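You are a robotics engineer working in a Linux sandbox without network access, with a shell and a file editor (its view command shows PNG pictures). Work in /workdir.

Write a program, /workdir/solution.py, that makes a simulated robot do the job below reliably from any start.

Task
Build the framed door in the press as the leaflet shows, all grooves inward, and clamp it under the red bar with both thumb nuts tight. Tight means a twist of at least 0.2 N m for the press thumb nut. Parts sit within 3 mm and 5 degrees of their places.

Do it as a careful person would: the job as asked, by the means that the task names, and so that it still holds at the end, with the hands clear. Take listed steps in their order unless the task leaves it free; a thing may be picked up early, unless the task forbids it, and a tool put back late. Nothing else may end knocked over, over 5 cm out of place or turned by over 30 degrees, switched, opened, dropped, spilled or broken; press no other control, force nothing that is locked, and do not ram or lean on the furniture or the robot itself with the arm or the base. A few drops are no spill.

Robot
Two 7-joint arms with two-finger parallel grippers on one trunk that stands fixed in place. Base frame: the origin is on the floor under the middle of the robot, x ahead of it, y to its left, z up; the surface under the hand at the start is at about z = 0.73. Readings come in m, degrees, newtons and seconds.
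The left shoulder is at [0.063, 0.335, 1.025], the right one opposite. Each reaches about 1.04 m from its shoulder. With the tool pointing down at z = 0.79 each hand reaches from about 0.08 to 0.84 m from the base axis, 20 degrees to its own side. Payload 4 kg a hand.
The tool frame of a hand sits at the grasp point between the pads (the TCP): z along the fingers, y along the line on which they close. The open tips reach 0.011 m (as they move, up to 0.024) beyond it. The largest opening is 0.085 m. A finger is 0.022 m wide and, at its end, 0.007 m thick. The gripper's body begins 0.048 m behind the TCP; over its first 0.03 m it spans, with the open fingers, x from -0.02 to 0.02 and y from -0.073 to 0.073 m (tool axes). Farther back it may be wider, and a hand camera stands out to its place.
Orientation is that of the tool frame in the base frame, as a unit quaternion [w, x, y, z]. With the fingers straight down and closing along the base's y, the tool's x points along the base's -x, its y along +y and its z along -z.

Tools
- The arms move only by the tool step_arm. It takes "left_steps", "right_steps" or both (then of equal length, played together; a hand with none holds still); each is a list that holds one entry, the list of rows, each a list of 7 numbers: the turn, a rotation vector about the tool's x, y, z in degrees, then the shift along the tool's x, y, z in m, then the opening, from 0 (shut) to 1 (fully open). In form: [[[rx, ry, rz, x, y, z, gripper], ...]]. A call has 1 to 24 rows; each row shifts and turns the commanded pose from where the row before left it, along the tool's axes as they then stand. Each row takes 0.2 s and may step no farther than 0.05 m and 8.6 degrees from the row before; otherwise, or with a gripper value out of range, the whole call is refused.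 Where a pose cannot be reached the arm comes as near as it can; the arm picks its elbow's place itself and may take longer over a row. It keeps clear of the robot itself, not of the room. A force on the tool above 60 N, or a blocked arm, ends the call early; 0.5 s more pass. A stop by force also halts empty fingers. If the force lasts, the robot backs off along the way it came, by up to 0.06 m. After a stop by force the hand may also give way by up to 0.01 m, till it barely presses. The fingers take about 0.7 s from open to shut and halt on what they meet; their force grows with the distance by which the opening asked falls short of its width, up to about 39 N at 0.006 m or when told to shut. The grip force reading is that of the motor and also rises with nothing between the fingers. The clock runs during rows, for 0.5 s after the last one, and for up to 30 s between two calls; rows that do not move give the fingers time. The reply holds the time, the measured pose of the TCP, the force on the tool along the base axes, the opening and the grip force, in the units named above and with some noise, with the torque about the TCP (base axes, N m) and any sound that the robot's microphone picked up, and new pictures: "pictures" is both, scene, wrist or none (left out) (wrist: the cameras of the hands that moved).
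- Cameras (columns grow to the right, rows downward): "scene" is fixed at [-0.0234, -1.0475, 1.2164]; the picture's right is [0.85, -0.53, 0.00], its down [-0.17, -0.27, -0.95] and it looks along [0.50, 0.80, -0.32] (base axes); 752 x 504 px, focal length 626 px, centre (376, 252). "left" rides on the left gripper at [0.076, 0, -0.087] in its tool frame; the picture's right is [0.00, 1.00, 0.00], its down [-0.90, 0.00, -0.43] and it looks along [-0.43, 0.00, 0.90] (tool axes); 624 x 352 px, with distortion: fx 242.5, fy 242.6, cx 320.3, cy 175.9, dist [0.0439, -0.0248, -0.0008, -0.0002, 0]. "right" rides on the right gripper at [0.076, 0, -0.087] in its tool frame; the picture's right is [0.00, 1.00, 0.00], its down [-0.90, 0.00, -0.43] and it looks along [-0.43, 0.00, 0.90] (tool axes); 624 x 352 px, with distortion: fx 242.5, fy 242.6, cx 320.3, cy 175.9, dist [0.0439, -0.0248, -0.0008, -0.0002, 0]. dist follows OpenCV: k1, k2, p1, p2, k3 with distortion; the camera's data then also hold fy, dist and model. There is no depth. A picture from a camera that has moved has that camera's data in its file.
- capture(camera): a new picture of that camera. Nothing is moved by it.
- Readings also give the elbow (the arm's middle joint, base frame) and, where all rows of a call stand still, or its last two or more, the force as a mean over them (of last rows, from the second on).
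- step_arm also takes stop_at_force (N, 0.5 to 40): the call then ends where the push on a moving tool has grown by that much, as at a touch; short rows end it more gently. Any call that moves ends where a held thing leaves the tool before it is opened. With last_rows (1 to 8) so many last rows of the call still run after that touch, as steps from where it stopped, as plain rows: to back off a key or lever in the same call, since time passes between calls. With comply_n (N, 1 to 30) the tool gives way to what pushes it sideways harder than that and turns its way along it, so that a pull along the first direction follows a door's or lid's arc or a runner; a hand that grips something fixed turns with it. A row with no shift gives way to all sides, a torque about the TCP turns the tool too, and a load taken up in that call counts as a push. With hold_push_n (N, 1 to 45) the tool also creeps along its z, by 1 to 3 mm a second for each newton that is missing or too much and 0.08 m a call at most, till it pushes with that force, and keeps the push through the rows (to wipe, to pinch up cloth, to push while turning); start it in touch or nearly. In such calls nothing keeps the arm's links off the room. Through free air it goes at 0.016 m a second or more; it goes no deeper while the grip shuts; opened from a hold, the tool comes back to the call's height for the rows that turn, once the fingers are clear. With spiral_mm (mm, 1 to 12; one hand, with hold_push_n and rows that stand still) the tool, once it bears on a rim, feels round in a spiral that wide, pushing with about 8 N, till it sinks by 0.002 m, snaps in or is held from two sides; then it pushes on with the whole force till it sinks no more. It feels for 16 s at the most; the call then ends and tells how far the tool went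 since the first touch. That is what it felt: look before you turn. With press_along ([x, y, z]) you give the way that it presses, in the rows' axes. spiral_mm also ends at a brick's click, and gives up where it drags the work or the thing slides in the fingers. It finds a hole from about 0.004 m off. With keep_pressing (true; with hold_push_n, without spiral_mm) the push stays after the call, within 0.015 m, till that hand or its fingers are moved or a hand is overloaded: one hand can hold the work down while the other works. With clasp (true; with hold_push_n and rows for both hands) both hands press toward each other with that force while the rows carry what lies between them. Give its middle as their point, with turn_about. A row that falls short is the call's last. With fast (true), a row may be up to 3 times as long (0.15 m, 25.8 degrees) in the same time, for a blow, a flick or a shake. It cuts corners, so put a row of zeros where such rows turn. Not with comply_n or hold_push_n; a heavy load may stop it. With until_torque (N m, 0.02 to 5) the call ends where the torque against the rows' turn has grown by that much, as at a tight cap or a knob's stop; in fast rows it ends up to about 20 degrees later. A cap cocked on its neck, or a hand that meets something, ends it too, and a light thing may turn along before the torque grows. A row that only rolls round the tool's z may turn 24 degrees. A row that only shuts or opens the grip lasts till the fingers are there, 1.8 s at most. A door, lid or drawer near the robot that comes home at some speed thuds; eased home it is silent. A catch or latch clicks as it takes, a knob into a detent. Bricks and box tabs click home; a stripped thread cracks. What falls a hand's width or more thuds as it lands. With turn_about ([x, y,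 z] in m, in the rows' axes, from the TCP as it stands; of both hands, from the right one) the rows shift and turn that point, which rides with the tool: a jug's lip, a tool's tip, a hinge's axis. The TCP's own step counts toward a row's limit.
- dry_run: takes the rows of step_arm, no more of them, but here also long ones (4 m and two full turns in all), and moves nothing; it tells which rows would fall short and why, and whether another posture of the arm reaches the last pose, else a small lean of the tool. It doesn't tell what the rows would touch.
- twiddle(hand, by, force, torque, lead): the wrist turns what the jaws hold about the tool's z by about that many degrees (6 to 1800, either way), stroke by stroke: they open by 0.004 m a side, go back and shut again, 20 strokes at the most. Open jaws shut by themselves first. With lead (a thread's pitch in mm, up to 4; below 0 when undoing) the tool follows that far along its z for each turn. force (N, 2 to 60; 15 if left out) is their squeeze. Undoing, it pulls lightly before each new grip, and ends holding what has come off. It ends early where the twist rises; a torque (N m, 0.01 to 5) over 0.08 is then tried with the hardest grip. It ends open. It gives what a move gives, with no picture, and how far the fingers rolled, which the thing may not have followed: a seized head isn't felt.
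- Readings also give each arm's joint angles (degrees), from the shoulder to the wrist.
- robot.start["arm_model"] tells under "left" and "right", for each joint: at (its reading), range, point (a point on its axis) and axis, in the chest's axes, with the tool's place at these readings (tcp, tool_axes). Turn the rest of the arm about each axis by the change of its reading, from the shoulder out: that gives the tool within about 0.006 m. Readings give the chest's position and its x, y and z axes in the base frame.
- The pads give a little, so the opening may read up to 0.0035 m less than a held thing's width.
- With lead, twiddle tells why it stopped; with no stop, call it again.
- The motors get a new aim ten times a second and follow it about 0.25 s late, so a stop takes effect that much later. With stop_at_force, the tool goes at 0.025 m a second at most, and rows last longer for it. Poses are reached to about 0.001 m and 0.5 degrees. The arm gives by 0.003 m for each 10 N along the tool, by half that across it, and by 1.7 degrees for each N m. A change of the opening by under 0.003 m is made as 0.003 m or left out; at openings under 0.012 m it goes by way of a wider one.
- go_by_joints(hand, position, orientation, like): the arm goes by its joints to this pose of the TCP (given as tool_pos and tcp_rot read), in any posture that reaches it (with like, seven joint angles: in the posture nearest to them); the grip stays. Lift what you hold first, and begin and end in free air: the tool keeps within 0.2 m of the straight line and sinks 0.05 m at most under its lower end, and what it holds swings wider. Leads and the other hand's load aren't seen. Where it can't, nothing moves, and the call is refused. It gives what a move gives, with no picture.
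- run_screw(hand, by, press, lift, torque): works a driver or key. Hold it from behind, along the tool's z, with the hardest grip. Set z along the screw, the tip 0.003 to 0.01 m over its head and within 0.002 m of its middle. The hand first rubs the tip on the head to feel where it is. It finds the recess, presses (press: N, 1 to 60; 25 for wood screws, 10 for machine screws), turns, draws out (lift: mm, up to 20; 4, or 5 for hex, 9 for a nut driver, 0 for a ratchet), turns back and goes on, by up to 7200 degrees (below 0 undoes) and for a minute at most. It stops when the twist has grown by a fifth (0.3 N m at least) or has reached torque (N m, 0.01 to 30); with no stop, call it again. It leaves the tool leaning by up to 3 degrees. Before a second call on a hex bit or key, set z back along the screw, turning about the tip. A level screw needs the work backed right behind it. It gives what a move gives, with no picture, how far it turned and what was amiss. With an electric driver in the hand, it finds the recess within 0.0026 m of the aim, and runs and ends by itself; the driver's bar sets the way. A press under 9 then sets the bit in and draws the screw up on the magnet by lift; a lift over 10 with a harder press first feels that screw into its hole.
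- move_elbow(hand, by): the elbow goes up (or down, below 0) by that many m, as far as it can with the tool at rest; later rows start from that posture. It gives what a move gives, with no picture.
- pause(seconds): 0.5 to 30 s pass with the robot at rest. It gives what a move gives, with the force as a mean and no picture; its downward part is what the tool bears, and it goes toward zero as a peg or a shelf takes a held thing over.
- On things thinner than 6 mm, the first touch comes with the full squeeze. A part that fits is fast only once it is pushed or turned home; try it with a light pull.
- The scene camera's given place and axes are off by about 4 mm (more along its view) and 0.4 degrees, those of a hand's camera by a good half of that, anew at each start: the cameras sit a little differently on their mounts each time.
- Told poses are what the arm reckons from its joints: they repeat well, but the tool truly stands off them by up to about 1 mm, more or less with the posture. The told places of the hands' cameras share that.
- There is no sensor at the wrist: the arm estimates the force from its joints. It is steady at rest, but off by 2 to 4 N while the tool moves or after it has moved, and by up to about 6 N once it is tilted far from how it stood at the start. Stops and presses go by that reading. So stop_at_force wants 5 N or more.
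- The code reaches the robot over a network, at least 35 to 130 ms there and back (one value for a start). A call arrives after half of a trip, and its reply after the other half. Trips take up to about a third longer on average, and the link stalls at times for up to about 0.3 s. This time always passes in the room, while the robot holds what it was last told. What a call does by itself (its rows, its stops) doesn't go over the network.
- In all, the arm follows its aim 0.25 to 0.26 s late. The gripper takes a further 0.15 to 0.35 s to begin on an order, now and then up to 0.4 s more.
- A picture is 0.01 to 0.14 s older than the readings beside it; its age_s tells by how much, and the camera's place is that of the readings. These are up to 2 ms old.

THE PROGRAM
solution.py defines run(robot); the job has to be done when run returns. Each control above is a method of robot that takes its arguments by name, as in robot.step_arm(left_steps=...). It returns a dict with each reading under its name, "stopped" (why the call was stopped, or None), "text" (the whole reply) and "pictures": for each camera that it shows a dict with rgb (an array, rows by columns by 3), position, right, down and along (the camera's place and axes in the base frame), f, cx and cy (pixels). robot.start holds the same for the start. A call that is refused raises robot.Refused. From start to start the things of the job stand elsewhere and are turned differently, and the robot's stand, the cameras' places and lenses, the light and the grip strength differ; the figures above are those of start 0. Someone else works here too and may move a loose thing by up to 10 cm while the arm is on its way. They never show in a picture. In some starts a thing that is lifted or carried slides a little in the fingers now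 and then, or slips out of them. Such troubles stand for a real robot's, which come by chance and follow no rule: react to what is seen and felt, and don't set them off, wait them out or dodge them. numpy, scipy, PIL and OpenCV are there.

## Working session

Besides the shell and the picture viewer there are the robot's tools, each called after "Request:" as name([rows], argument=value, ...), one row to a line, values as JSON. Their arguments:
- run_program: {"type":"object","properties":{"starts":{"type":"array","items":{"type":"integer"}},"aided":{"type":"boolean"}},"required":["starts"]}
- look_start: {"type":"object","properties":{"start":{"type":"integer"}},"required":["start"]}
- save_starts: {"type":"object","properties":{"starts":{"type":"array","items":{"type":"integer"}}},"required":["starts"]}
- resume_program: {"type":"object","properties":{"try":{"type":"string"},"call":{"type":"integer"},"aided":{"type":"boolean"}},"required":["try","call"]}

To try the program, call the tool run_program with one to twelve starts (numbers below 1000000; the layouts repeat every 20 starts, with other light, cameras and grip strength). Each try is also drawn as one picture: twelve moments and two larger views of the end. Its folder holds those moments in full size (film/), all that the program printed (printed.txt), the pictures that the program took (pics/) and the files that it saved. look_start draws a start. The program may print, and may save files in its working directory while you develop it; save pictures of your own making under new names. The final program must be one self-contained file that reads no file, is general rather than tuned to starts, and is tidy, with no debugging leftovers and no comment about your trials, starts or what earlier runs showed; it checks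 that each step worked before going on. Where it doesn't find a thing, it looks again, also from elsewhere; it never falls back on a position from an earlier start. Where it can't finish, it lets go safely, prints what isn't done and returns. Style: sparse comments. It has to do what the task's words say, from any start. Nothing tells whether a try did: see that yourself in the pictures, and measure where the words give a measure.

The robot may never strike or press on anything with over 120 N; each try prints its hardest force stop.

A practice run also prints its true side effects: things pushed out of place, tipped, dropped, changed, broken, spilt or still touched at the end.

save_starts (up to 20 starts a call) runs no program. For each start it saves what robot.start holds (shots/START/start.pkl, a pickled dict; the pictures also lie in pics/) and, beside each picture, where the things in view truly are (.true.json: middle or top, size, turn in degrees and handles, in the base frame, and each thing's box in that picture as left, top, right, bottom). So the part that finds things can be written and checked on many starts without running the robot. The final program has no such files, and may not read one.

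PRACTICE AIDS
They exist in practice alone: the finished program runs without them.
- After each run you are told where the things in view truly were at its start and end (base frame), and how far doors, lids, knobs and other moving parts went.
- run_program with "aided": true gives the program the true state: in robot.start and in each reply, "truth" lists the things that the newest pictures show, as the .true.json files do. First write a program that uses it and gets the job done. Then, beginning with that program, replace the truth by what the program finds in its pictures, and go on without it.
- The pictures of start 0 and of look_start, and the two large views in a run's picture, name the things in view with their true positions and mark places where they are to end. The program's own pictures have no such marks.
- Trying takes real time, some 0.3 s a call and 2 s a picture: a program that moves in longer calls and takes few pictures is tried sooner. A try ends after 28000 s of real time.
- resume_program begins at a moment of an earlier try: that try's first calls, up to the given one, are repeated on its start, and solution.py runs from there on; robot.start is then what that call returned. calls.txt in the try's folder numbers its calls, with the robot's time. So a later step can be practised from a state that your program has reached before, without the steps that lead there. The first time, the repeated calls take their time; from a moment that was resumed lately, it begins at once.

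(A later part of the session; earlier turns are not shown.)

```bash
cd /workdir && cat src/a_base.py src/b1_shapes.py src/b2_parts.py
```

```text
"""Builds the framed door in the press and clamps it under the red bar."""
import heapq
import itertools

import cv2
import numpy as np
from scipy import ndimage
from scipy.sparse.csgraph import dijkstra
from scipy.spatial import cKDTree
from scipy.spatial.transform import Rotation

EX, EY, EZ = np.eye(3)
HANDS = ("left", "right")


class Trouble(Exception):
    """A step did not work."""


# ---------------------------------------------------------------- geometry

def frame(rot=np.eye(3), pos=(0, 0, 0)):
    pose = np.eye(4)
    pose[:3, :3], pose[:3, 3] = rot, pos
    return pose


def shift(x=0.0, y=0.0, z=0.0):
    return frame(pos=(x, y, z))


def turn(axis, degrees):
    return frame(cv2.Rodrigues(np.radians(degrees) * np.asarray(axis, float))[0])


def level(x, y, z, yaw):
    return shift(x, y, z) @ turn(EZ, yaw)


def twist(d):
    """Pose from a shift (m) and a rotation vector (degrees)."""
    return frame(cv2.Rodrigues(np.radians(np.asarray(d[3:6], float)))[0], d[:3])


def untwist(pose):
    return np.r_[pose[:3, 3], np.degrees(Rotation.from_matrix(pose[:3, :3]).as_rotvec())]


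def inv(pose):
    return frame(pose[:3, :3].T, -pose[:3, :3].T @ pose[:3, 3])


def place(pose, points):
    return np.asarray(points, float) @ pose[:3, :3].T + pose[:3, 3]


def moved(pose, by):
    return frame(pose[:3, :3], pose[:3, 3] + by)


def yaw_of(pose):
    return np.degrees(np.arctan2(pose[1, 0], pose[0, 0]))


def wrap(angle, period=360.0):
    return (angle + period / 2) % period - period / 2


def unit(v):
    return v / np.maximum(np.linalg.norm(v, axis=-1, keepdims=True), 1e-12)


def downward(pos, azimuth, lean=0.0):
    """Tool pose with the fingers down, the camera toward azimuth and the wrist leant toward the camera."""
    (ca, cl), (sa, sl) = np.cos(np.radians([azimuth, lean])), np.sin(np.radians([azimuth, lean]))
    return frame([[ca * cl, sa, -ca * sl], [sa * cl, -ca, -sa * sl], [-sl, 0, -cl]], pos)


def blend(a, b, s):
    d = untwist(inv(a) @ b)
    return a @ twist(d * s)


def tip_reach(gap):
    """How far the finger tips reach beyond the TCP."""
    return np.sqrt(0.057 ** 2 - (gap / 2 - 0.005) ** 2) - 0.0327


# ---------------------------------------------------------------- shapes

class Shape:
    """A thing's edge samples (point, tangent, two face normals, weight), solid boxes and spots of its colour."""

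    def __init__(self, tone=None):
        self.tone = tone
        self.rows, self.boxes, self.rods, self.spots = [], [], [], []

    def edge(self, a, b, n1, n2, weight=1.0):
        a, b = np.array(a, float), np.array(b, float)
        length = round(float(np.linalg.norm(b - a)), 3)
        count = int(np.clip(length / 0.0015, 3, 16 + length / 0.012))
        for s in np.linspace(0, 1, count + 2)[1:-1]:
            self.rows.append(np.r_[a + s * (b - a), unit(b - a), n1, n2, weight])

    def solid(self, lo, hi):
        self.boxes.append((np.array(lo, float), np.array(hi, float)))

    def prism(self, outline, axis, lo, hi, soft=None):
        """Convex outline (anticlockwise about axis) drawn out along axis; edges at z = soft count little."""
        def point(uv, w):
            return np.roll([uv[0], uv[1], w], (axis + 1) % 3)

        def add(a, b, n1, n2):
            on_ground = soft is not None and max(a[2], b[2]) < soft + 1e-6
            self.edge(a, b, n1, n2, 0.3 if on_ground else 1.0)

        outline = np.array(outline, float)
        sides = unit(np.roll(outline, -1, 0) - outline)
        normals = [point((s[1], -s[0]), 0) for s in sides]
        for i, uv in enumerate(outline):
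            following = outline[(i + 1) % len(outline)]
            add(point(uv, lo), point(uv, hi), normals[i - 1], normals[i])
            for w, sign in ((lo, -1), (hi, 1)):
                add(point(uv, w), point(following, w), normals[i], point((0, 0), sign))
        self.solid(point(outline.min(0), lo), point(outline.max(0), hi))

    def block(self, lo, hi, soft=None):
        self.prism([(lo[0], lo[1]), (hi[0], lo[1]), (hi[0], hi[1]), (lo[0], hi[1])], 2, lo[2], hi[2], soft)

    def chain(self, points, normal):
            self.edge(a, b, normal, normal)

    def opening(self, x0, x1, half, z, up=1):
        self.chain([(x0, -half, z), (x1, -half, z), (x1, half, z), (x0, half, z), (x0, -half, z)], EZ * up)

    def ring(self, x, y, z, radius, up=1, convex=False, count=24):
        for a in np.linspace(0, 2 * np.pi, count, endpoint=False):
            out = np.array([np.cos(a), np.sin(a), 0])
            self.rows.append(np.r_[(x, y, z) + radius * out, np.cross(EZ, out), EZ * up,
                                   out if convex else EZ * up, 1.0])

    def rod(self, x, y, z0, z1, radius):
        self.rods.append((np.linspace((x, y, z0), (x, y, z1), 14)[1:-1], radius))
        self.solid((x - radius * 0.7, y - radius * 0.7, z0), (x + radius * 0.7, y + radius * 0.7, z1))

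    def done(self):
        self.rows, self.spots = np.array(self.rows), np.array(self.spots, float)
        self.lo = np.min([b[0] for b in self.boxes], 0)
        self.hi = np.max([b[1] for b in self.boxes], 0)
        return self

    def samples(self, eye):
        """All edge samples; rods add their outlines as seen from eye."""
        rows = [self.rows]
        for axis, radius in self.rods:
            toward = unit((eye - axis[0]) * (1, 1, 0))
            for side in (-1, 1):
                rim = axis + side * radius * np.cross(EZ, toward)
                rows.append(np.c_[rim, np.tile(np.r_[EZ, toward, toward, 1.0], (len(rim), 1))])
        return np.vstack(rows)


# Sizes in m. Each part's x runs along its length, y through its thickness.
BASE_H, GUIDE_H = 0.018, 0.0254
POST_U, POST_H, STUD_H = 0.178, 0.190, 0.228
STILE_H, RAIL_H, TENON_H, PANEL_H, BAR_H, NUT_H = 0.045, 0.1, 0.038, 0.114, 0.022, 0.018
MORTISE_U, RAIL_U, PANEL_SUNK = 0.127, 0.1275, 0.008
HOLDER_H, STAND_H, SLOT_FLOOR = 0.018, 0.024, 0.006


def press_shape():
    s = Shape("blue")
    s.block((-0.1997, -0.0497, -BASE_H), (0.1997, 0.0497, 0), soft=-BASE_H)
    h = GUIDE_H
    for a in (-1, 1):
        for b in (-1, 1):
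            outline = [(b * y, z) for y, z in ((0.0093, 0), (0.0321, 0), (0.0321, h), (0.0121, h), (0.0093, h - 0.003))]
            s.prism(outline[::b], 0, *sorted((a * 0.065, a * 0.135)), soft=0)
            s.spots += [(a * u, b * 0.022, h) for u in (0.072, 0.086, 0.114, 0.128)]
        outline = [(z, a * x) for x, z in ((0.1502, 0), (0.1653, 0), (0.1653, h), (0.1533, h), (0.1502, h - 0.003))]
        s.prism(outline[::-a], 1, -0.02, 0.02, soft=0)
        s.rod(a * POST_U, 0, 0.03, POST_H, 0.008)
        s.rod(a * POST_U, 0, POST_H, STUD_H - 0.004, 0.004)
        s.ring(a * POST_U, 0, POST_H, 0.008, convex=True)
    return s.done()


def box_shape(tone, length, width, height, counts):
    s = Shape(tone)
    half = np.array([length, width, height]) / 2
    s.block(-half, half, soft=-half[2])
    s.spots = list(itertools.product(*(np.linspace(-h, h, 2 * n + 1)[1::2] for h, n in zip(half, counts))))
    return s


def stile_shape(up):
    s = box_shape("wood", 0.3, 0.018, STILE_H, (12, 1, 2))
    for x0, x1, half in ((0.1159, 0.1381, 0.00415), (-0.1381, -0.1159, 0.00415), (-0.1129, 0.1129, 0.0033)):
        s.opening(x0, x1, half, up * STILE_H / 2, up)
    return s.done()


def rail_shape():
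    """The groove is on the +x side."""
    s = box_shape("wood", 0.045, 0.018, RAIL_H, (3, 1, 4))
    x, g = 0.0225, 0.0034
    s.rows = [r for r in s.rows if r[0] < x - 1e-6 or abs(r[1]) > g]
    for up in (-1, 1):
        z = up * RAIL_H / 2
        s.opening(-0.0106, 0.0116, 0.00415, z, up)
        s.chain([(x, -g, z), (x - 0.008, -g, z), (x - 0.008, g, z), (x, g, z)], EZ * up)
        s.edge((x, up * g, -RAIL_H / 2), (x, up * g, RAIL_H / 2), EX, EX)
    return s.done()


def tenon_shape():
    s = Shape("dark wood")
    half, cut, rise = np.array([0.011, 0.004, TENON_H / 2]), 0.0014, 0.0024
    corners = [np.array(c) for c in ((1, -1, 1), (1, 1, 1), (-1, 1, 1), (-1, -1, 1))]
    faces = [EX, EY, -EX, -EY]
    for i, up in itertools.product(range(4), (-1, 1)):
        ends = [corners[j % 4] * (1, 1, up) for j in (i, i + 1)]
        foot, top = [e * (half - (0, 0, rise)) for e in ends], [e * (half - (cut, cut, 0)) for e in ends]
        slope, before = (unit(faces[j] * rise + EZ * up * cut) for j in (i, i - 1))
        s.edge(*foot, faces[i], slope)
        s.edge(*top, slope, EZ * up)
        s.edge(foot[0], top[0], slope, before, 0.3)
        if up > 0:
            s.edge(foot[0], foot[0] * (1, 1, -1), faces[i], faces[i - 1])
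    s.solid(-half + (0, 0, rise), half - (0, 0, rise))
    s.solid(-half + (cut, cut, 0), half - (cut, cut, 0))
    s.spots = list(itertools.product((-0.007, 0, 0.007), [0], (-0.003, 0.007, 0.015)))
    return s.done()


def bar_shape():
    s = box_shape("red", 0.3955, 0.0296, BAR_H, (9, 2, 1))
    for a, up in itertools.product((-1, 1), (-1, 1)):
        s.ring(a * POST_U, 0, up * BAR_H / 2, 0.0049, up)
    return s.done()


def nut_shape():
    s = Shape("brass")
    for up in (-1, 1):
        s.ring(0, 0, up * NUT_H / 2, 0.0128, up, convex=True, count=36)
        s.ring(0, 0, up * NUT_H / 2, 0.00425, up)
    s.rod(0, 0, -NUT_H / 2, NUT_H / 2, 0.0128)
    s.spots = [(0.0085 * np.cos(a), 0.0085 * np.sin(a), NUT_H / 2) for a in np.arange(8) * np.pi / 4]
    done = s.done()
    done.lo, done.hi = -np.array([0.013, 0.013, NUT_H / 2]), np.array([0.013, 0.013, NUT_H / 2])
    return done


def holder_shape():
    """The block that the tenons stand in, with its two wide pockets on the +y side."""
    s = box_shape("wood", 0.2, 0.09, HOLDER_H, (6, 3, 1))
    for a in (-1, 1):
        x0, x1, y0, y1, z = a * 0.045 - 0.0235, a * 0.045 + 0.0235, 0.0135, 0.0335, HOLDER_H / 2
        s.chain([(x0, y0, z), (x1, y0, z), (x1, y1, z), (x0, y1, z), (x0, y0, z)], EZ)
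    return s.done()


def leaflet_shape():
    """The leaning board; its foot runs along x and it leans toward +y."""
    s = Shape("white")
    top = np.array([0, 0.09, 0.29])
    left, right = EX * -0.21, EX * 0.21
    s.chain([left, right, right + top, left + top, left], unit(np.cross(EX, top)))
    for k in np.arange(12) / 12:
        s.solid(left + top * k, right + top * (k + 1 / 12) + EY * 0.004)
    s.spots = [left * a + top * k for a in np.linspace(-0.95, 0.95, 10) for k in (0.02, 0.33)]
    return s.done()


LOWER_STILE, UPPER_STILE = stile_shape(1), stile_shape(-1)
PRESS, RAIL, TENON, BAR, NUT = press_shape(), rail_shape(), tenon_shape(), bar_shape(), nut_shape()
PANEL = box_shape("wood", 0.224, 0.006, PANEL_H, (9, 1, 4)).done()
STAND = box_shape("wood", 0.15, 0.07, STAND_H, (6, 2, 1)).done()
HOLDER, LEAFLET = holder_shape(), leaflet_shape()
```

```bash
cd /workdir && cat src/c_view.py src/d_search.py src/e_space.py
```

```text
# ---------------------------------------------------------------- pictures

MOUNT = frame(np.array([[0, -0.9026, -0.4305], [1, 0, 0], [0, -0.4305, 0.9026]]), (0.076, 0, -0.087))


class View:
    """A picture with its lens, the told camera pose and the pixels that the fingers hide."""

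    def __init__(self, name, picture, gap=None):
        self.name = name
        self.rgb = np.asarray(picture["rgb"], np.float32)
        self.height, self.width = self.rgb.shape[:2]
        u, _, vt = np.linalg.svd(np.c_[picture["right"], picture["down"], picture["along"]])
        self.told = frame(u @ vt, picture["position"])
        self.pose = self.told
        self.focal = np.array([picture["f"], picture.get("fy", picture["f"])], float)
        self.centre = np.array([picture["cx"], picture["cy"]], float) - 0.5
        self.dist = np.array(picture.get("dist", np.zeros(5)), float)
        self.cast, self.tones, self.screens = (0.0, 0.0), {}, []
        self.clear = np.ones((self.height, self.width), np.uint8)
        if gap is not None:
            self.mask_fingers(gap)

    def mask_fingers(self, gap):
        g, tip = gap / 2, tip_reach(gap)
        pad = [(x, g + y, tip + z) for x in (-0.012, 0.012)
               for y, z in ((-0.0005, 0.001), (0.008, 0.001), (0.018, -0.039), (-0.0005, -0.039))]
        link = [(x, y, z) for x in (-0.012, 0.019)
                for y, z in ((g + 0.003, tip - 0.038), (g + 0.034, tip - 0.043), (0.066, -0.066), (0.009, -0.075))]
        for side, points in itertools.product((-1, 1), (pad, link)):
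            outline = self.pixels(place(inv(MOUNT), np.array(points) * (1, side, 1)))
            cv2.fillConvexPoly(self.clear, cv2.convexHull(np.round(outline).astype(np.int32)), 0)
        self.clear[-14:] = 0
        self.clear = cv2.erode(self.clear, np.ones((7, 7), np.uint8))

    def pixels(self, points):
        """Pixels of points given in the camera's frame."""
        xy = points[..., :2] / np.maximum(points[..., 2:], 1e-3)
        x, y = xy[..., 0], xy[..., 1]
        k1, k2, p1, p2, k3 = self.dist
        r2 = np.minimum(x * x + y * y, 2.8)
        gain = 1 + r2 * (k1 + r2 * (k2 + r2 * k3))
        x, y = np.clip(x, -3, 3), np.clip(y, -3, 3)
        bent = np.stack([2 * p1 * x * y + p2 * (r2 + 2 * x * x), p1 * (r2 + 2 * y * y) + 2 * p2 * x * y], -1)
        return (xy * gain[..., None] + bent) * self.focal + self.centre

    def project(self, points):
        return self.pixels(place(inv(self.pose), points))

    def rays(self, pixels):
        pixels = np.asarray(pixels, float)
        ray = np.concatenate([(pixels - self.centre) / self.focal, np.ones(pixels.shape[:-1] + (1,))], -1)
        for _ in range(8):
            ray[..., :2] += (pixels - self.pixels(ray)) / self.focal
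        return ray @ self.pose[:3, :3].T

    def on_plane(self, pixels, z):
        ray, eye = self.rays(pixels), self.pose[:3, 3]
        return eye + ray * ((z - eye[2]) / np.minimum(ray[..., 2:], -1e-3))

    def shows(self, pixels, margin=4):
        u, v = np.round(pixels[..., 0]).astype(int), np.round(pixels[..., 1]).astype(int)
        inside = (u >= margin) & (u < self.width - margin) & (v >= margin) & (v < self.height - margin)
        return inside & (self.clear[np.clip(v, 0, self.height - 1), np.clip(u, 0, self.width - 1)] > 0)


def hidden(eye, points, things, inset=0.0004):
    """Which points lie behind a solid of one of the (shape, pose) things, seen from eye."""
    out = np.zeros(len(points), bool)
    for shape, pose in things:
        back = inv(pose)
        start = place(back, eye)
        way = place(back, points) - start
        way[np.abs(way) < 1e-9] = 1e-9
        for lo, hi in shape.boxes:
            a, b = (lo + inset - start) / way, (hi - inset - start) / way
            enter, leave = np.minimum(a, b).max(1), np.maximum(a, b).min(1)
            out |= (enter < leave) & (leave > 0) & ((1 - enter) * np.linalg.norm(way, axis=1) > 0.003)
    return out


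def visible(view, camera, shape, pose, others=()):
    """Indices of the samples that the view shows, with their pixels and the edge normals there."""
    relative = inv(camera) @ pose
    eye = inv(relative)[:3, 3]
    rows = shape.samples(eye)
    toward = unit(eye - rows[:, :3])
    facing = np.maximum((toward * rows[:, 6:9]).sum(1), (toward * rows[:, 9:12]).sum(1))
    points = place(relative, rows[:, :3])
    pixels = view.pixels(points)
    along = view.pixels(place(relative, rows[:, :3] + 1e-4 * rows[:, 3:6])) - pixels
    squashed = np.linalg.norm(along, axis=1) < 0.25e-4 * view.focal[0] / np.maximum(points[:, 2], 1e-3)
    index = np.flatnonzero((facing > 0.03) & (points[:, 2] > 0.02) & view.shows(pixels) & ~squashed)
    index = index[~hidden(camera[:3, 3], place(pose, rows[index, :3]), [(shape, pose), *others])]
    return index, pixels[index], unit(along[index])[:, ::-1] * (1, -1), rows[index, 12]


def edge_profile(view, pixels, normals, radius):
    """Colour change per pixel across the edge, in half-pixel steps out to radius."""
    offsets = np.arange(-2 * int(radius + 2.5), 2 * int(radius + 2.5) + 1) / 2
    line = pixels[:, None] + normals[:, None] * offsets[:, None]
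    along = (normals[:, ::-1] * (1, -1))[:, None]
    colours = sum(cv2.remap(view.rgb, (line + s * along).astype(np.float32), None, cv2.INTER_CUBIC,
                            borderMode=cv2.BORDER_REPLICATE) for s in (-0.8, 0, 0.8)) / 3
    slope = ndimage.gaussian_filter1d(np.sqrt(np.maximum(colours, 0) + 40) * 26, 1.1, axis=1, order=1) * 2
    return offsets, np.linalg.norm(slope, axis=2)


def edge_offsets(view, pixels, normals, radius):
    """Distance along each normal to the likeliest edge, and that edge's strength (0 where there is none)."""
    if not len(pixels):
        return np.zeros(0), np.zeros(0)
    offsets, strength = edge_profile(view, pixels, normals, radius)
    left, middle, right = strength[:, :-2], strength[:, 1:-1], strength[:, 2:]
    offsets = offsets[1:-1]
    peak = (middle >= left) & (middle > right) & (np.abs(offsets) <= radius)
    best = np.argmax(peak * np.sqrt(middle) * np.exp(-0.5 * (offsets / radius) ** 2 * 2), 1)
    a, b, c, found = (m[np.arange(len(best)), best] for m in (left, middle, right, peak))
    return offsets[best] + 0.25 * (a - c) / np.minimum(a - 2 * b + c, -1e-6) * found, b * found


class Fit:
    """Result of adjust: the values, their scatter, and per sight the share of samples that lie on an edge."""

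    def __init__(self, values, scatter, seen, matched):
        self.values, self.scatter = values, scatter
        self.seen, self.matched = np.array(seen), np.array(matched)
        self.share = self.matched.sum() / max(self.seen.sum(), 1)


def adjust(sights, sigma, radii=(5, 3, 2, 1.5), others=(), start=None):
    """Fits values so that model edges meet picture edges.

    sights(values) lists (view, camera pose, shape, pose); sigma is each value's leeway about zero.
    """
    sigma = np.asarray(sigma, float)
    values = np.zeros(len(sigma)) if start is None else np.array(start, float)
    steps = np.minimum(sigma, 1.0) * 1e-3

    def misses(x, matches):
        out = []
        for (view, camera, shape, pose), (index, target, normals, _) in zip(sights(x), matches):
            relative = inv(camera) @ pose
            points = shape.samples(inv(relative)[:3, 3])[index, :3]
            out.append(((view.pixels(place(relative, points)) - target) * normals).sum(1))
        return np.concatenate(out)

    for radius in radii:
        matches, current = [], sights(values)
        for view, camera, shape, pose in current:
            rest = [(s, p) for v, _, s, p in current if v is view and p is not pose]
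            index, pixels, normals, weight = visible(view, camera, shape, pose, [*others, *rest, *view.screens])
            offset, strength = edge_offsets(view, pixels, normals, radius)
            trust = weight * np.clip((strength - 3) / 15, 0, 1)
            matches.append((index, pixels + normals * offset[:, None], normals, trust))
        trust = np.concatenate([m[3] for m in matches])
        miss = misses(values, matches)
        slopes = np.array([(misses(values + d, matches) - miss) / d.sum() for d in np.diag(steps)]).T
        change = np.zeros(len(values))
        for scale in np.geomspace(radius, max(0.2 * radius, 0.35), 6):
            weight = trust / (1 + ((miss + slopes @ change) / scale) ** 2) ** 2 / 0.5 ** 2
            normal = slopes.T @ (slopes * weight[:, None]) + np.diag(sigma ** -2)
            change = -np.linalg.solve(normal, slopes.T @ (weight * miss) + values / sigma ** 2)
        values = values + change
    good = np.split((np.abs(miss + slopes @ change) < 0.8) & (trust > 0.03),
                    np.cumsum([len(m[0]) for m in matches])[:-1])
    return Fit(values, np.sqrt(np.diag(np.linalg.inv(normal))), [len(g) for g in good], [g.sum() for g in good])


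# ---------------------------------------------------------------- finding things

def hues(view):
    light = np.log(cv2.GaussianBlur(view.rgb, (0, 0), 0.8) + 8)
    return light[..., 0] - light[..., 1], light[..., 1] - light[..., 2]


def bench_hue(view, z):
    """Red and yellow cast of the green bench in this camera."""
    grid = np.stack(np.meshgrid(np.arange(0.3, 0.75, 0.005), np.arange(-0.55, 0.45, 0.005), [z]), -1).reshape(-1, 3)
    pixels = view.project(grid)
    u, v = np.round(pixels[view.shows(pixels)]).astype(int).T
    red, yellow = (h[v, u] for h in hues(view))
    warm = yellow > np.median(yellow) - 0.15
    green = warm & (red <= np.percentile(red[warm], 35))
    return np.median(red[green]), np.median(yellow[green])


def ramp(x, lo, hi):
    return np.clip((x - lo) / (hi - lo), 0, 1)


def tone_map(view, tone):
    """How well each pixel has the named colour, from 0 to 1."""
    if tone not in view.tones:
        red, yellow = (h - c for h, c in zip(hues(view), view.cast))
        match = {
            "wood": lambda: ramp(red, 0.09, 0.16) * ramp(red, 0.68, 0.58) * ramp(yellow, 0.58, 0.48) * ramp(yellow, -0.04, 0.02),
            "dark wood": lambda: ramp(red, 0.27, 0.36) * ramp(yellow, 0.08, 0.14) * ramp(yellow, 0.62, 0.5),
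            "red": lambda: ramp(red, 0.45, 0.6) * ramp(yellow, 0.3, 0.2),
            "brass": lambda: ramp(yellow, 0.3, 0.42) * ramp(yellow - red, 0.03, 0.13),
            "blue": lambda: ramp(yellow, -0.14, -0.24),
            "white": lambda: ramp(red, 0.01, 0.05) * ramp(red, 0.22, 0.16) * ramp(yellow, 0.08, 0.03) * ramp(yellow, -0.2, -0.14),
            "green": lambda: ramp(red, 0.14, 0.1) * ramp(yellow, -0.16, -0.1),
        }[tone]()
        view.tones[tone] = match.astype(np.float32)
    return view.tones[tone]


def tone_share(views, shape, pose, others=()):
    """Mean colour match of a thing's spots over the views that show them."""
    points, values = place(pose, shape.spots), []
    for view in views:
        pixels = view.project(points)
        u, v = np.round(pixels[view.shows(pixels) & ~hidden(view.pose[:3, 3], points, others)]).astype(int).T
        values += list(tone_map(view, shape.tone)[v, u])
    return np.mean(values) if values else 0.0


class Plan:
    """The views, laid onto level planes over a patch of the bench."""

    def __init__(self, views, lo, hi, cell):
        self.views, self.cell = views, cell
        self.xs, self.ys = (np.arange(a, b, cell) for a, b in zip(lo, hi))
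        self.cache = {}

    def lookups(self, z):
        key = round(z, 3)
        if key not in self.cache:
            rough = np.stack(np.meshgrid(self.xs[0] + 4 * self.cell * np.arange(len(self.xs) // 4 + 2),
                                         self.ys[0] + 4 * self.cell * np.arange(len(self.ys) // 4 + 2),
                                         [z], indexing="ij"), -1)[:, :, 0]
            fine = np.stack(np.meshgrid(np.arange(len(self.ys)) / 4, np.arange(len(self.xs)) / 4), -1)
            self.cache[key] = []
            for view in self.views:
                pixels = cv2.remap(view.project(rough).astype(np.float32), fine.astype(np.float32), None, cv2.INTER_LINEAR)
                seen = view.shows(pixels) & (view.pose[2, 3] > z + 0.04)
                if seen.any():
                    self.cache[key].append((view, pixels, seen))
        return self.cache[key]

    def mean(self, z, layer, unseen):
        total, count = unseen * 0.2, np.full((len(self.xs), len(self.ys)), 0.2, np.float32)
        for view, pixels, seen in self.lookups(z):
            total, count = total + layer(view, pixels) * seen, count + seen
        return (total / count).astype(np.float32)

    def tone(self, z, tone, unseen=0.6):
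        return self.mean(z, lambda view, pixels: cv2.remap(tone_map(view, tone), pixels, None, cv2.INTER_LINEAR), unseen)

    def edges(self, z, bins):
        """Edge strength for each direction of the edge."""
        def layer(view, pixels):
            flat = cv2.remap(cv2.GaussianBlur(np.sqrt(view.rgb + 40) * 26, (0, 0), 0.6), pixels, None, cv2.INTER_LINEAR)
            gx, gy = (cv2.Sobel(flat, cv2.CV_32F, *d, scale=1 / 8) for d in ((0, 1), (1, 0)))
            xx, xy, yy = (gx * gx).sum(2), (gx * gy).sum(2), (gy * gy).sum(2)
            power = xx + yy + 1e-6
            strength = ramp(np.sqrt(power), 2, 12)
            return np.array([strength * (0.5 + ((yy - xx) * np.cos(a) / 2 - xy * np.sin(a)) / power) ** 3
                             for a in np.arange(bins, dtype=np.float32) * 2 * np.pi / bins])
        return self.mean(z, layer, 0.25) * np.ones((bins, 1, 1), np.float32)


def candidates(views, shape, rest, lo, hi, yaws, count=4, cell=0.002, edge_z=None):
    """Likeliest poses of a thing that lies as rest does, shifted into the patch lo..hi and turned by one of yaws."""
    bins = 12
    points, tangents = place(rest, shape.rows[:, :3]), shape.rows[:, 3:6] @ rest[:3, :3].T
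    edge_z = points[:, 2].max() if edge_z is None else edge_z
    keep = np.flatnonzero((np.abs(points[:, 2] - edge_z) < 0.0008) & (np.abs(tangents[:, 2]) < 0.1))
    keep = keep[np.linspace(0, len(keep) - 1, min(len(keep), 120)).astype(int)]
    points, tangents, spots = points[keep], tangents[keep], place(rest, shape.spots)
    pad = int(np.linalg.norm(np.r_[points, spots][:, :2], axis=1).max() / cell) + 2
    plan = Plan(views, np.array(lo) - pad * cell, np.array(hi) + pad * cell, cell)
    tones = {z: plan.tone(z, shape.tone) for z in set(spots[:, 2].round(3))}
    edges = ndimage.gaussian_filter(plan.edges(edge_z, bins), (0, 0.6, 0.6))
    nx, ny = len(plan.xs) - 2 * pad, len(plan.ys) - 2 * pad
    best, best_yaw = np.zeros((nx, ny)), np.zeros((nx, ny))
    for yaw in yaws:
        spin = turn(EZ, yaw)
        cells = np.round(place(spin, spots)[:, :2] / cell).astype(int) + pad
        colour = sum(tones[z][i:i + nx, j:j + ny] for (i, j), z in zip(cells, spots[:, 2].round(3))) / len(spots)
        i, j = np.nonzero(colour > max(0.62, colour.max() - 0.3))
        cells = np.round(place(spin, points)[:, :2] / cell).astype(int) + pad
        heading = np.round((np.degrees(np.arctan2(tangents[:, 1], tangents[:, 0])) + yaw) / 180 * bins).astype(int) % bins
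        score = edges[heading, i[:, None] + cells[:, 0], j[:, None] + cells[:, 1]].mean(1) * colour[i, j] ** 2
        better = score > best[i, j]
        best[i[better], j[better]], best_yaw[i[better], j[better]] = score[better], yaw
    i, j = np.nonzero((best > 0) & (best == ndimage.maximum_filter(best, 7)))
    order = np.argsort(-best[i, j])[:count]
    return [level(plan.xs[a + pad], plan.ys[b + pad], 0, best_yaw[a, b]) @ rest for a, b in zip(i[order], j[order])]


def refine(views, shape, pose, others=(), leeway=(0.004, 0.004, 0.001, 0.01, 0.01, 4), radii=(4, 3, 2, 1.5)):
    """Edge fit of a pose; leeway is given along and about the base axes."""
    def at(x):
        return moved(shift(*pose[:3, 3]) @ twist([0, 0, 0, *x[3:]]) @ frame(pose[:3, :3]), x[:3])

    views = [v for v in views if len(visible(v, v.pose, shape, pose, others)[0]) > 8]
    if not views:
        return pose, Fit(np.zeros(6), np.array(leeway), [0], [0])
    fit = adjust(lambda x: [(v, v.pose, shape, at(x)) for v in views], leeway, radii, others)
    return at(fit.values), fit



def likeliest(views, shape, poses, others=()):
    """Index of the pose, among many near the middle one, whose edges best meet those in the pictures."""
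    poses, score = np.array(poses, np.float32), 0
    middle = poses[len(poses) // 2].astype(float)
    for view in views:
        index, _, normals, weight = visible(view, view.pose, shape, middle, [*others, *view.screens])
        keep = np.unique(np.linspace(0, len(index) - 1, min(len(index), 110)).astype(int))
        points = shape.samples(place(inv(middle), view.pose[:3, 3]))[index[keep], :3].astype(np.float32)
        relative = inv(view.pose).astype(np.float32) @ poses
        pixels = view.pixels(np.einsum("pij,sj->psi", relative[:, :3, :3], points) + relative[:, None, :3, 3])
        light = cv2.GaussianBlur(np.sqrt(view.rgb + 40) * 26, (0, 0), 0.7)
        gx, gy = (cv2.Sobel(light, cv2.CV_32F, *d, scale=1 / 8) for d in ((1, 0), (0, 1)))
        tensor = np.stack([(gx * gx).sum(2), 2 * (gx * gy).sum(2), (gy * gy).sum(2)], -1)
        tensor *= (ramp(np.sqrt(tensor[..., 0] + tensor[..., 2]), 2, 12) / (tensor[..., 0] + tensor[..., 2] + 1e-6))[..., None]
        tensor = cv2.GaussianBlur(tensor * view.clear[..., None], (0, 0), 0.9)
        if len(keep):
            (nx, ny), found = normals[keep].T, cv2.remap(tensor, pixels.astype(np.float32), None, cv2.INTER_LINEAR)
            score = score + (found * np.c_[nx * nx - 0.3, nx * ny, ny * ny - 0.3]).sum(2) @ weight[keep]
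    return int(np.argmax(score))

# ---------------------------------------------------------------- free space
# A stance is the tool's (x, y, z, azimuth, lean), as downward takes them.

WRIST, UPPER_ARM, FOREARM = 0.3095, 0.4208, 0.3143
SEEN_ROOM, MARGIN = 0.025, 0.021
STANCE_SCALE = np.array([1, 1, 1, 0.004, 0.005])


def pose_of(stance):
    return downward(stance[:3], stance[3], stance[4])


def stance_of(pose, near=0.0):
    azimuth = near + wrap(np.degrees(np.arctan2(pose[0, 1], -pose[1, 1])) - near)
    outward = turn(EZ, azimuth)[:3, 0]
    return np.r_[pose[:3, 3], azimuth, np.degrees(np.arctan2(-pose[:3, 2] @ outward, -pose[2, 2]))]


def raised(stance, by):
    return stance + np.array([0, 0, by, 0, 0])


def span(a, b):
    return np.linalg.norm((b - a) * STANCE_SCALE, axis=-1)


def between(a, b):
    return np.linspace(a, b, int(span(a, b) / 0.012) + 2)[1:]


def hand_boxes(gap):
    """Corners (lo, hi) of boxes that hold the hand, in the tool frame."""
    g, tip = gap / 2, tip_reach(gap)
    boxes = [((-0.02, -0.045, -0.1), (0.02, 0.045, -0.044)), ((-0.056, -0.018, -0.122), (-0.028, 0.018, -0.079)),
             ((0.058, -0.017, -0.118), (0.1, 0.017, -0.08)), ((0.03, -0.012, -0.127), (0.08, 0.012, -0.1)),
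             ((0.03, -0.048, -0.164), (0.081, 0.048, -0.133))]
    for x, y0, y1, z0, z1 in ((0.011, g, g + 0.008, tip - 0.04, tip), (0.011, g, g + 0.014, tip - 0.04, tip - 0.006),
                              (0.015, g, g + 0.035, -0.045, tip - 0.04), (0.02, g, max(0.068, g + 0.035), -0.096, -0.034)):
        boxes += [((-x, y0, z0), (x, y1, z1)), ((-x, -y1, z0), (x, -y0, z1))]
    return np.array(boxes)


def box_distance(points, boxes):
    """Distance from each point (3 by n) to the nearest of the boxes; below 0 where it is inside."""
    x, y, z = (np.maximum(boxes[:, :1, i] - points[i], points[i] - boxes[:, 1:, i]) for i in range(3))
    outside = np.sqrt(np.maximum(x, 0) ** 2 + np.maximum(y, 0) ** 2 + np.maximum(z, 0) ** 2)
    return (outside + np.minimum(np.maximum(np.maximum(x, y), z), 0)).min(0)


def rod_distance(points, a, b, radius):
    points, way = points - a[:, None], b - a
    off = points - way[:, None] * np.clip(way @ points / (way @ way), 0, 1)
    return np.sqrt(off[0] ** 2 + off[1] ** 2 + off[2] ** 2) - radius


def corners(boxes):
    return np.vstack([list(itertools.product(*box.T)) for box in boxes])


def skin(boxes, spacing):
    """Points over the faces of the boxes."""
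    points = []
    for lo, hi in boxes:
        grid = np.stack(np.meshgrid(*(np.linspace(a, b, int((b - a) / spacing) + 2) for a, b in zip(lo, hi))), -1)
        grid = grid.reshape(-1, 3)
        points.append(grid[(np.isclose(grid, lo) | np.isclose(grid, hi)).any(1)])
    return np.vstack(points)


class Space:
    """Where one arm may go, with its fingers at gap and a load (boxes in the tool frame) between them."""

    def __init__(self, arm, clouds, floor, wall, gap, load=()):
        self.arm, self.floor, self.wall = arm, floor, wall
        points = np.vstack([np.zeros((0, 3)), *clouds])
        order = np.argsort(points[:, 2])
        self.points = np.ascontiguousarray(points[order].T, np.float32)
        self.owners = np.r_[np.repeat(np.arange(len(clouds)), [len(c) for c in clouds])[order], len(clouds), len(clouds) + 1]
        self.boxes = np.array([*hand_boxes(gap), *load], np.float32)
        self.corners = corners(self.boxes)
        self.lo, self.hi = self.corners.min(0) - SEEN_ROOM, self.corners.max(0) + SEEN_ROOM

    def distances(self, pose):
        """How far the hand and forearm are from each point, then from the bench and the wall, up to SEEN_ROOM."""
        outer, back = place(pose, self.corners), inv(pose).astype(np.float32)
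        wrist = pose[:3, 3] - WRIST * pose[:3, 2]
        elbow = wrist - FOREARM * self.arm.forearm(wrist)
        lowest = outer[:, 2].min()
        low, high = np.searchsorted(self.points[2], np.float32([lowest - SEEN_ROOM, min(wrist[2], elbow[2]) - 0.075]))
        room = np.full(self.points.shape[1] + 2, SEEN_ROOM, np.float32)
        room[high:-2] = rod_distance(self.points[:, high:], wrist, elbow, 0.05)
        room[-2:] = lowest - self.floor, self.wall - max(outer[:, 0].max(), wrist[0] + 0.05)
        x, y, z = local = back[:3, :3] @ self.points[:, low:] + back[:3, 3:]
        near = np.flatnonzero((x > self.lo[0]) & (x < self.hi[0]) & (y > self.lo[1]) & (y < self.hi[1]) & (z < self.hi[2]))
        local = local[:, near]
        hand = np.minimum(box_distance(local, self.boxes), rod_distance(local, -0.125 * EZ, -WRIST * EZ, 0.04))
        room[low + near] = np.minimum(room[low + near], hand)
        return np.minimum(room, SEEN_ROOM)

    def clearance(self, pose):
        return float(self.distances(pose).min())

    def nearness(self, stance):
        """For each point, how near the hand is to the thing that it belongs to."""
        room = np.full(self.owners[-1] + 1, SEEN_ROOM, np.float32)
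        np.minimum.at(room, self.owners, self.distances(pose_of(stance)))
        return room[self.owners]

    def route(self, start, goal):
        """Stances that lead from start to goal, or None. Only what is near at an end may be near on the way."""
        ends = [(end, self.nearness(end) - 0.002, min(self.arm.ease(end), 0) - 1e-6) for end in (start, goal)]

        def free(stance):
            need, slack = MARGIN, 0
            for end, room, ease in ends:
                away = span(stance, end)
                need = np.minimum(need, room + 0.2 * max(away - 0.03, 0))
                slack = min(slack, ease + 0.5 * max(away - 0.05, 0))
            return self.arm.ease(stance) >= slack and (self.distances(pose_of(stance)) >= need).all()

        def joined(a, b):
            stances = between(a, b)
            return all(free(s) for s in (*stances[4::6], *stances))

        rng = np.random.default_rng(1)
        for a, b in sorted(itertools.product((0, 0.04, 0.09, 0.15, 0.22), repeat=2), key=sum):
            chain = [start] + [raised(end, by) for end, by in ((start, a), (goal, b)) if by] + [goal]
            if all(map(joined, chain, chain[1:])):
                return chain[1:]
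        chain = explore(start, goal, free, rng)
        for _ in range(150 if chain else 0):
            i, j = sorted(rng.choice(len(chain) - 1, 2))
            a, b = (chain[k] + rng.uniform() * (chain[k + 1] - chain[k]) for k in (i, j))
            shorter = chain[:i + 1] + [a, b] + chain[j + 1:]
            if effort(shorter) < effort(chain) and joined(a, b):
                chain = shorter
        return chain and chain[1:]


def effort(chain):
    return sum(span(a, b) + 0.01 for a, b in zip(chain, chain[1:]))


def explore(start, goal, free, rng):
    """Grows a tree of free stances from each end till they meet; returns the chain through both, or None."""
    trees = [[[start]], [[goal]]]

    def grow(tree, target, steps):
        branch = tree[np.argmin(span(np.array([b[-1] for b in tree]), target))]
        passed = list(itertools.takewhile(free, between(branch[-1], target)[:steps]))
        tree += [branch + [stance] for stance in passed[::-5][::-1]]
        return bool(passed)

    for i in range(1500):
        here, there = trees[i % 2], trees[1 - i % 2]
        target = here[rng.integers(len(here))][-1] + rng.normal(size=5) * (0.12, 0.12, 0.1, 35, 15) + (0, 0, 0.04, 0, 0)
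        target[4] = np.clip(target[4], -55, 55)
        if grow(here, target, 10) and grow(there, here[-1][-1], None) and span(here[-1][-1], there[-1][-1]) < 1e-9:
            return trees[0][-1] + trees[1][-1][-2::-1]
    return None
```

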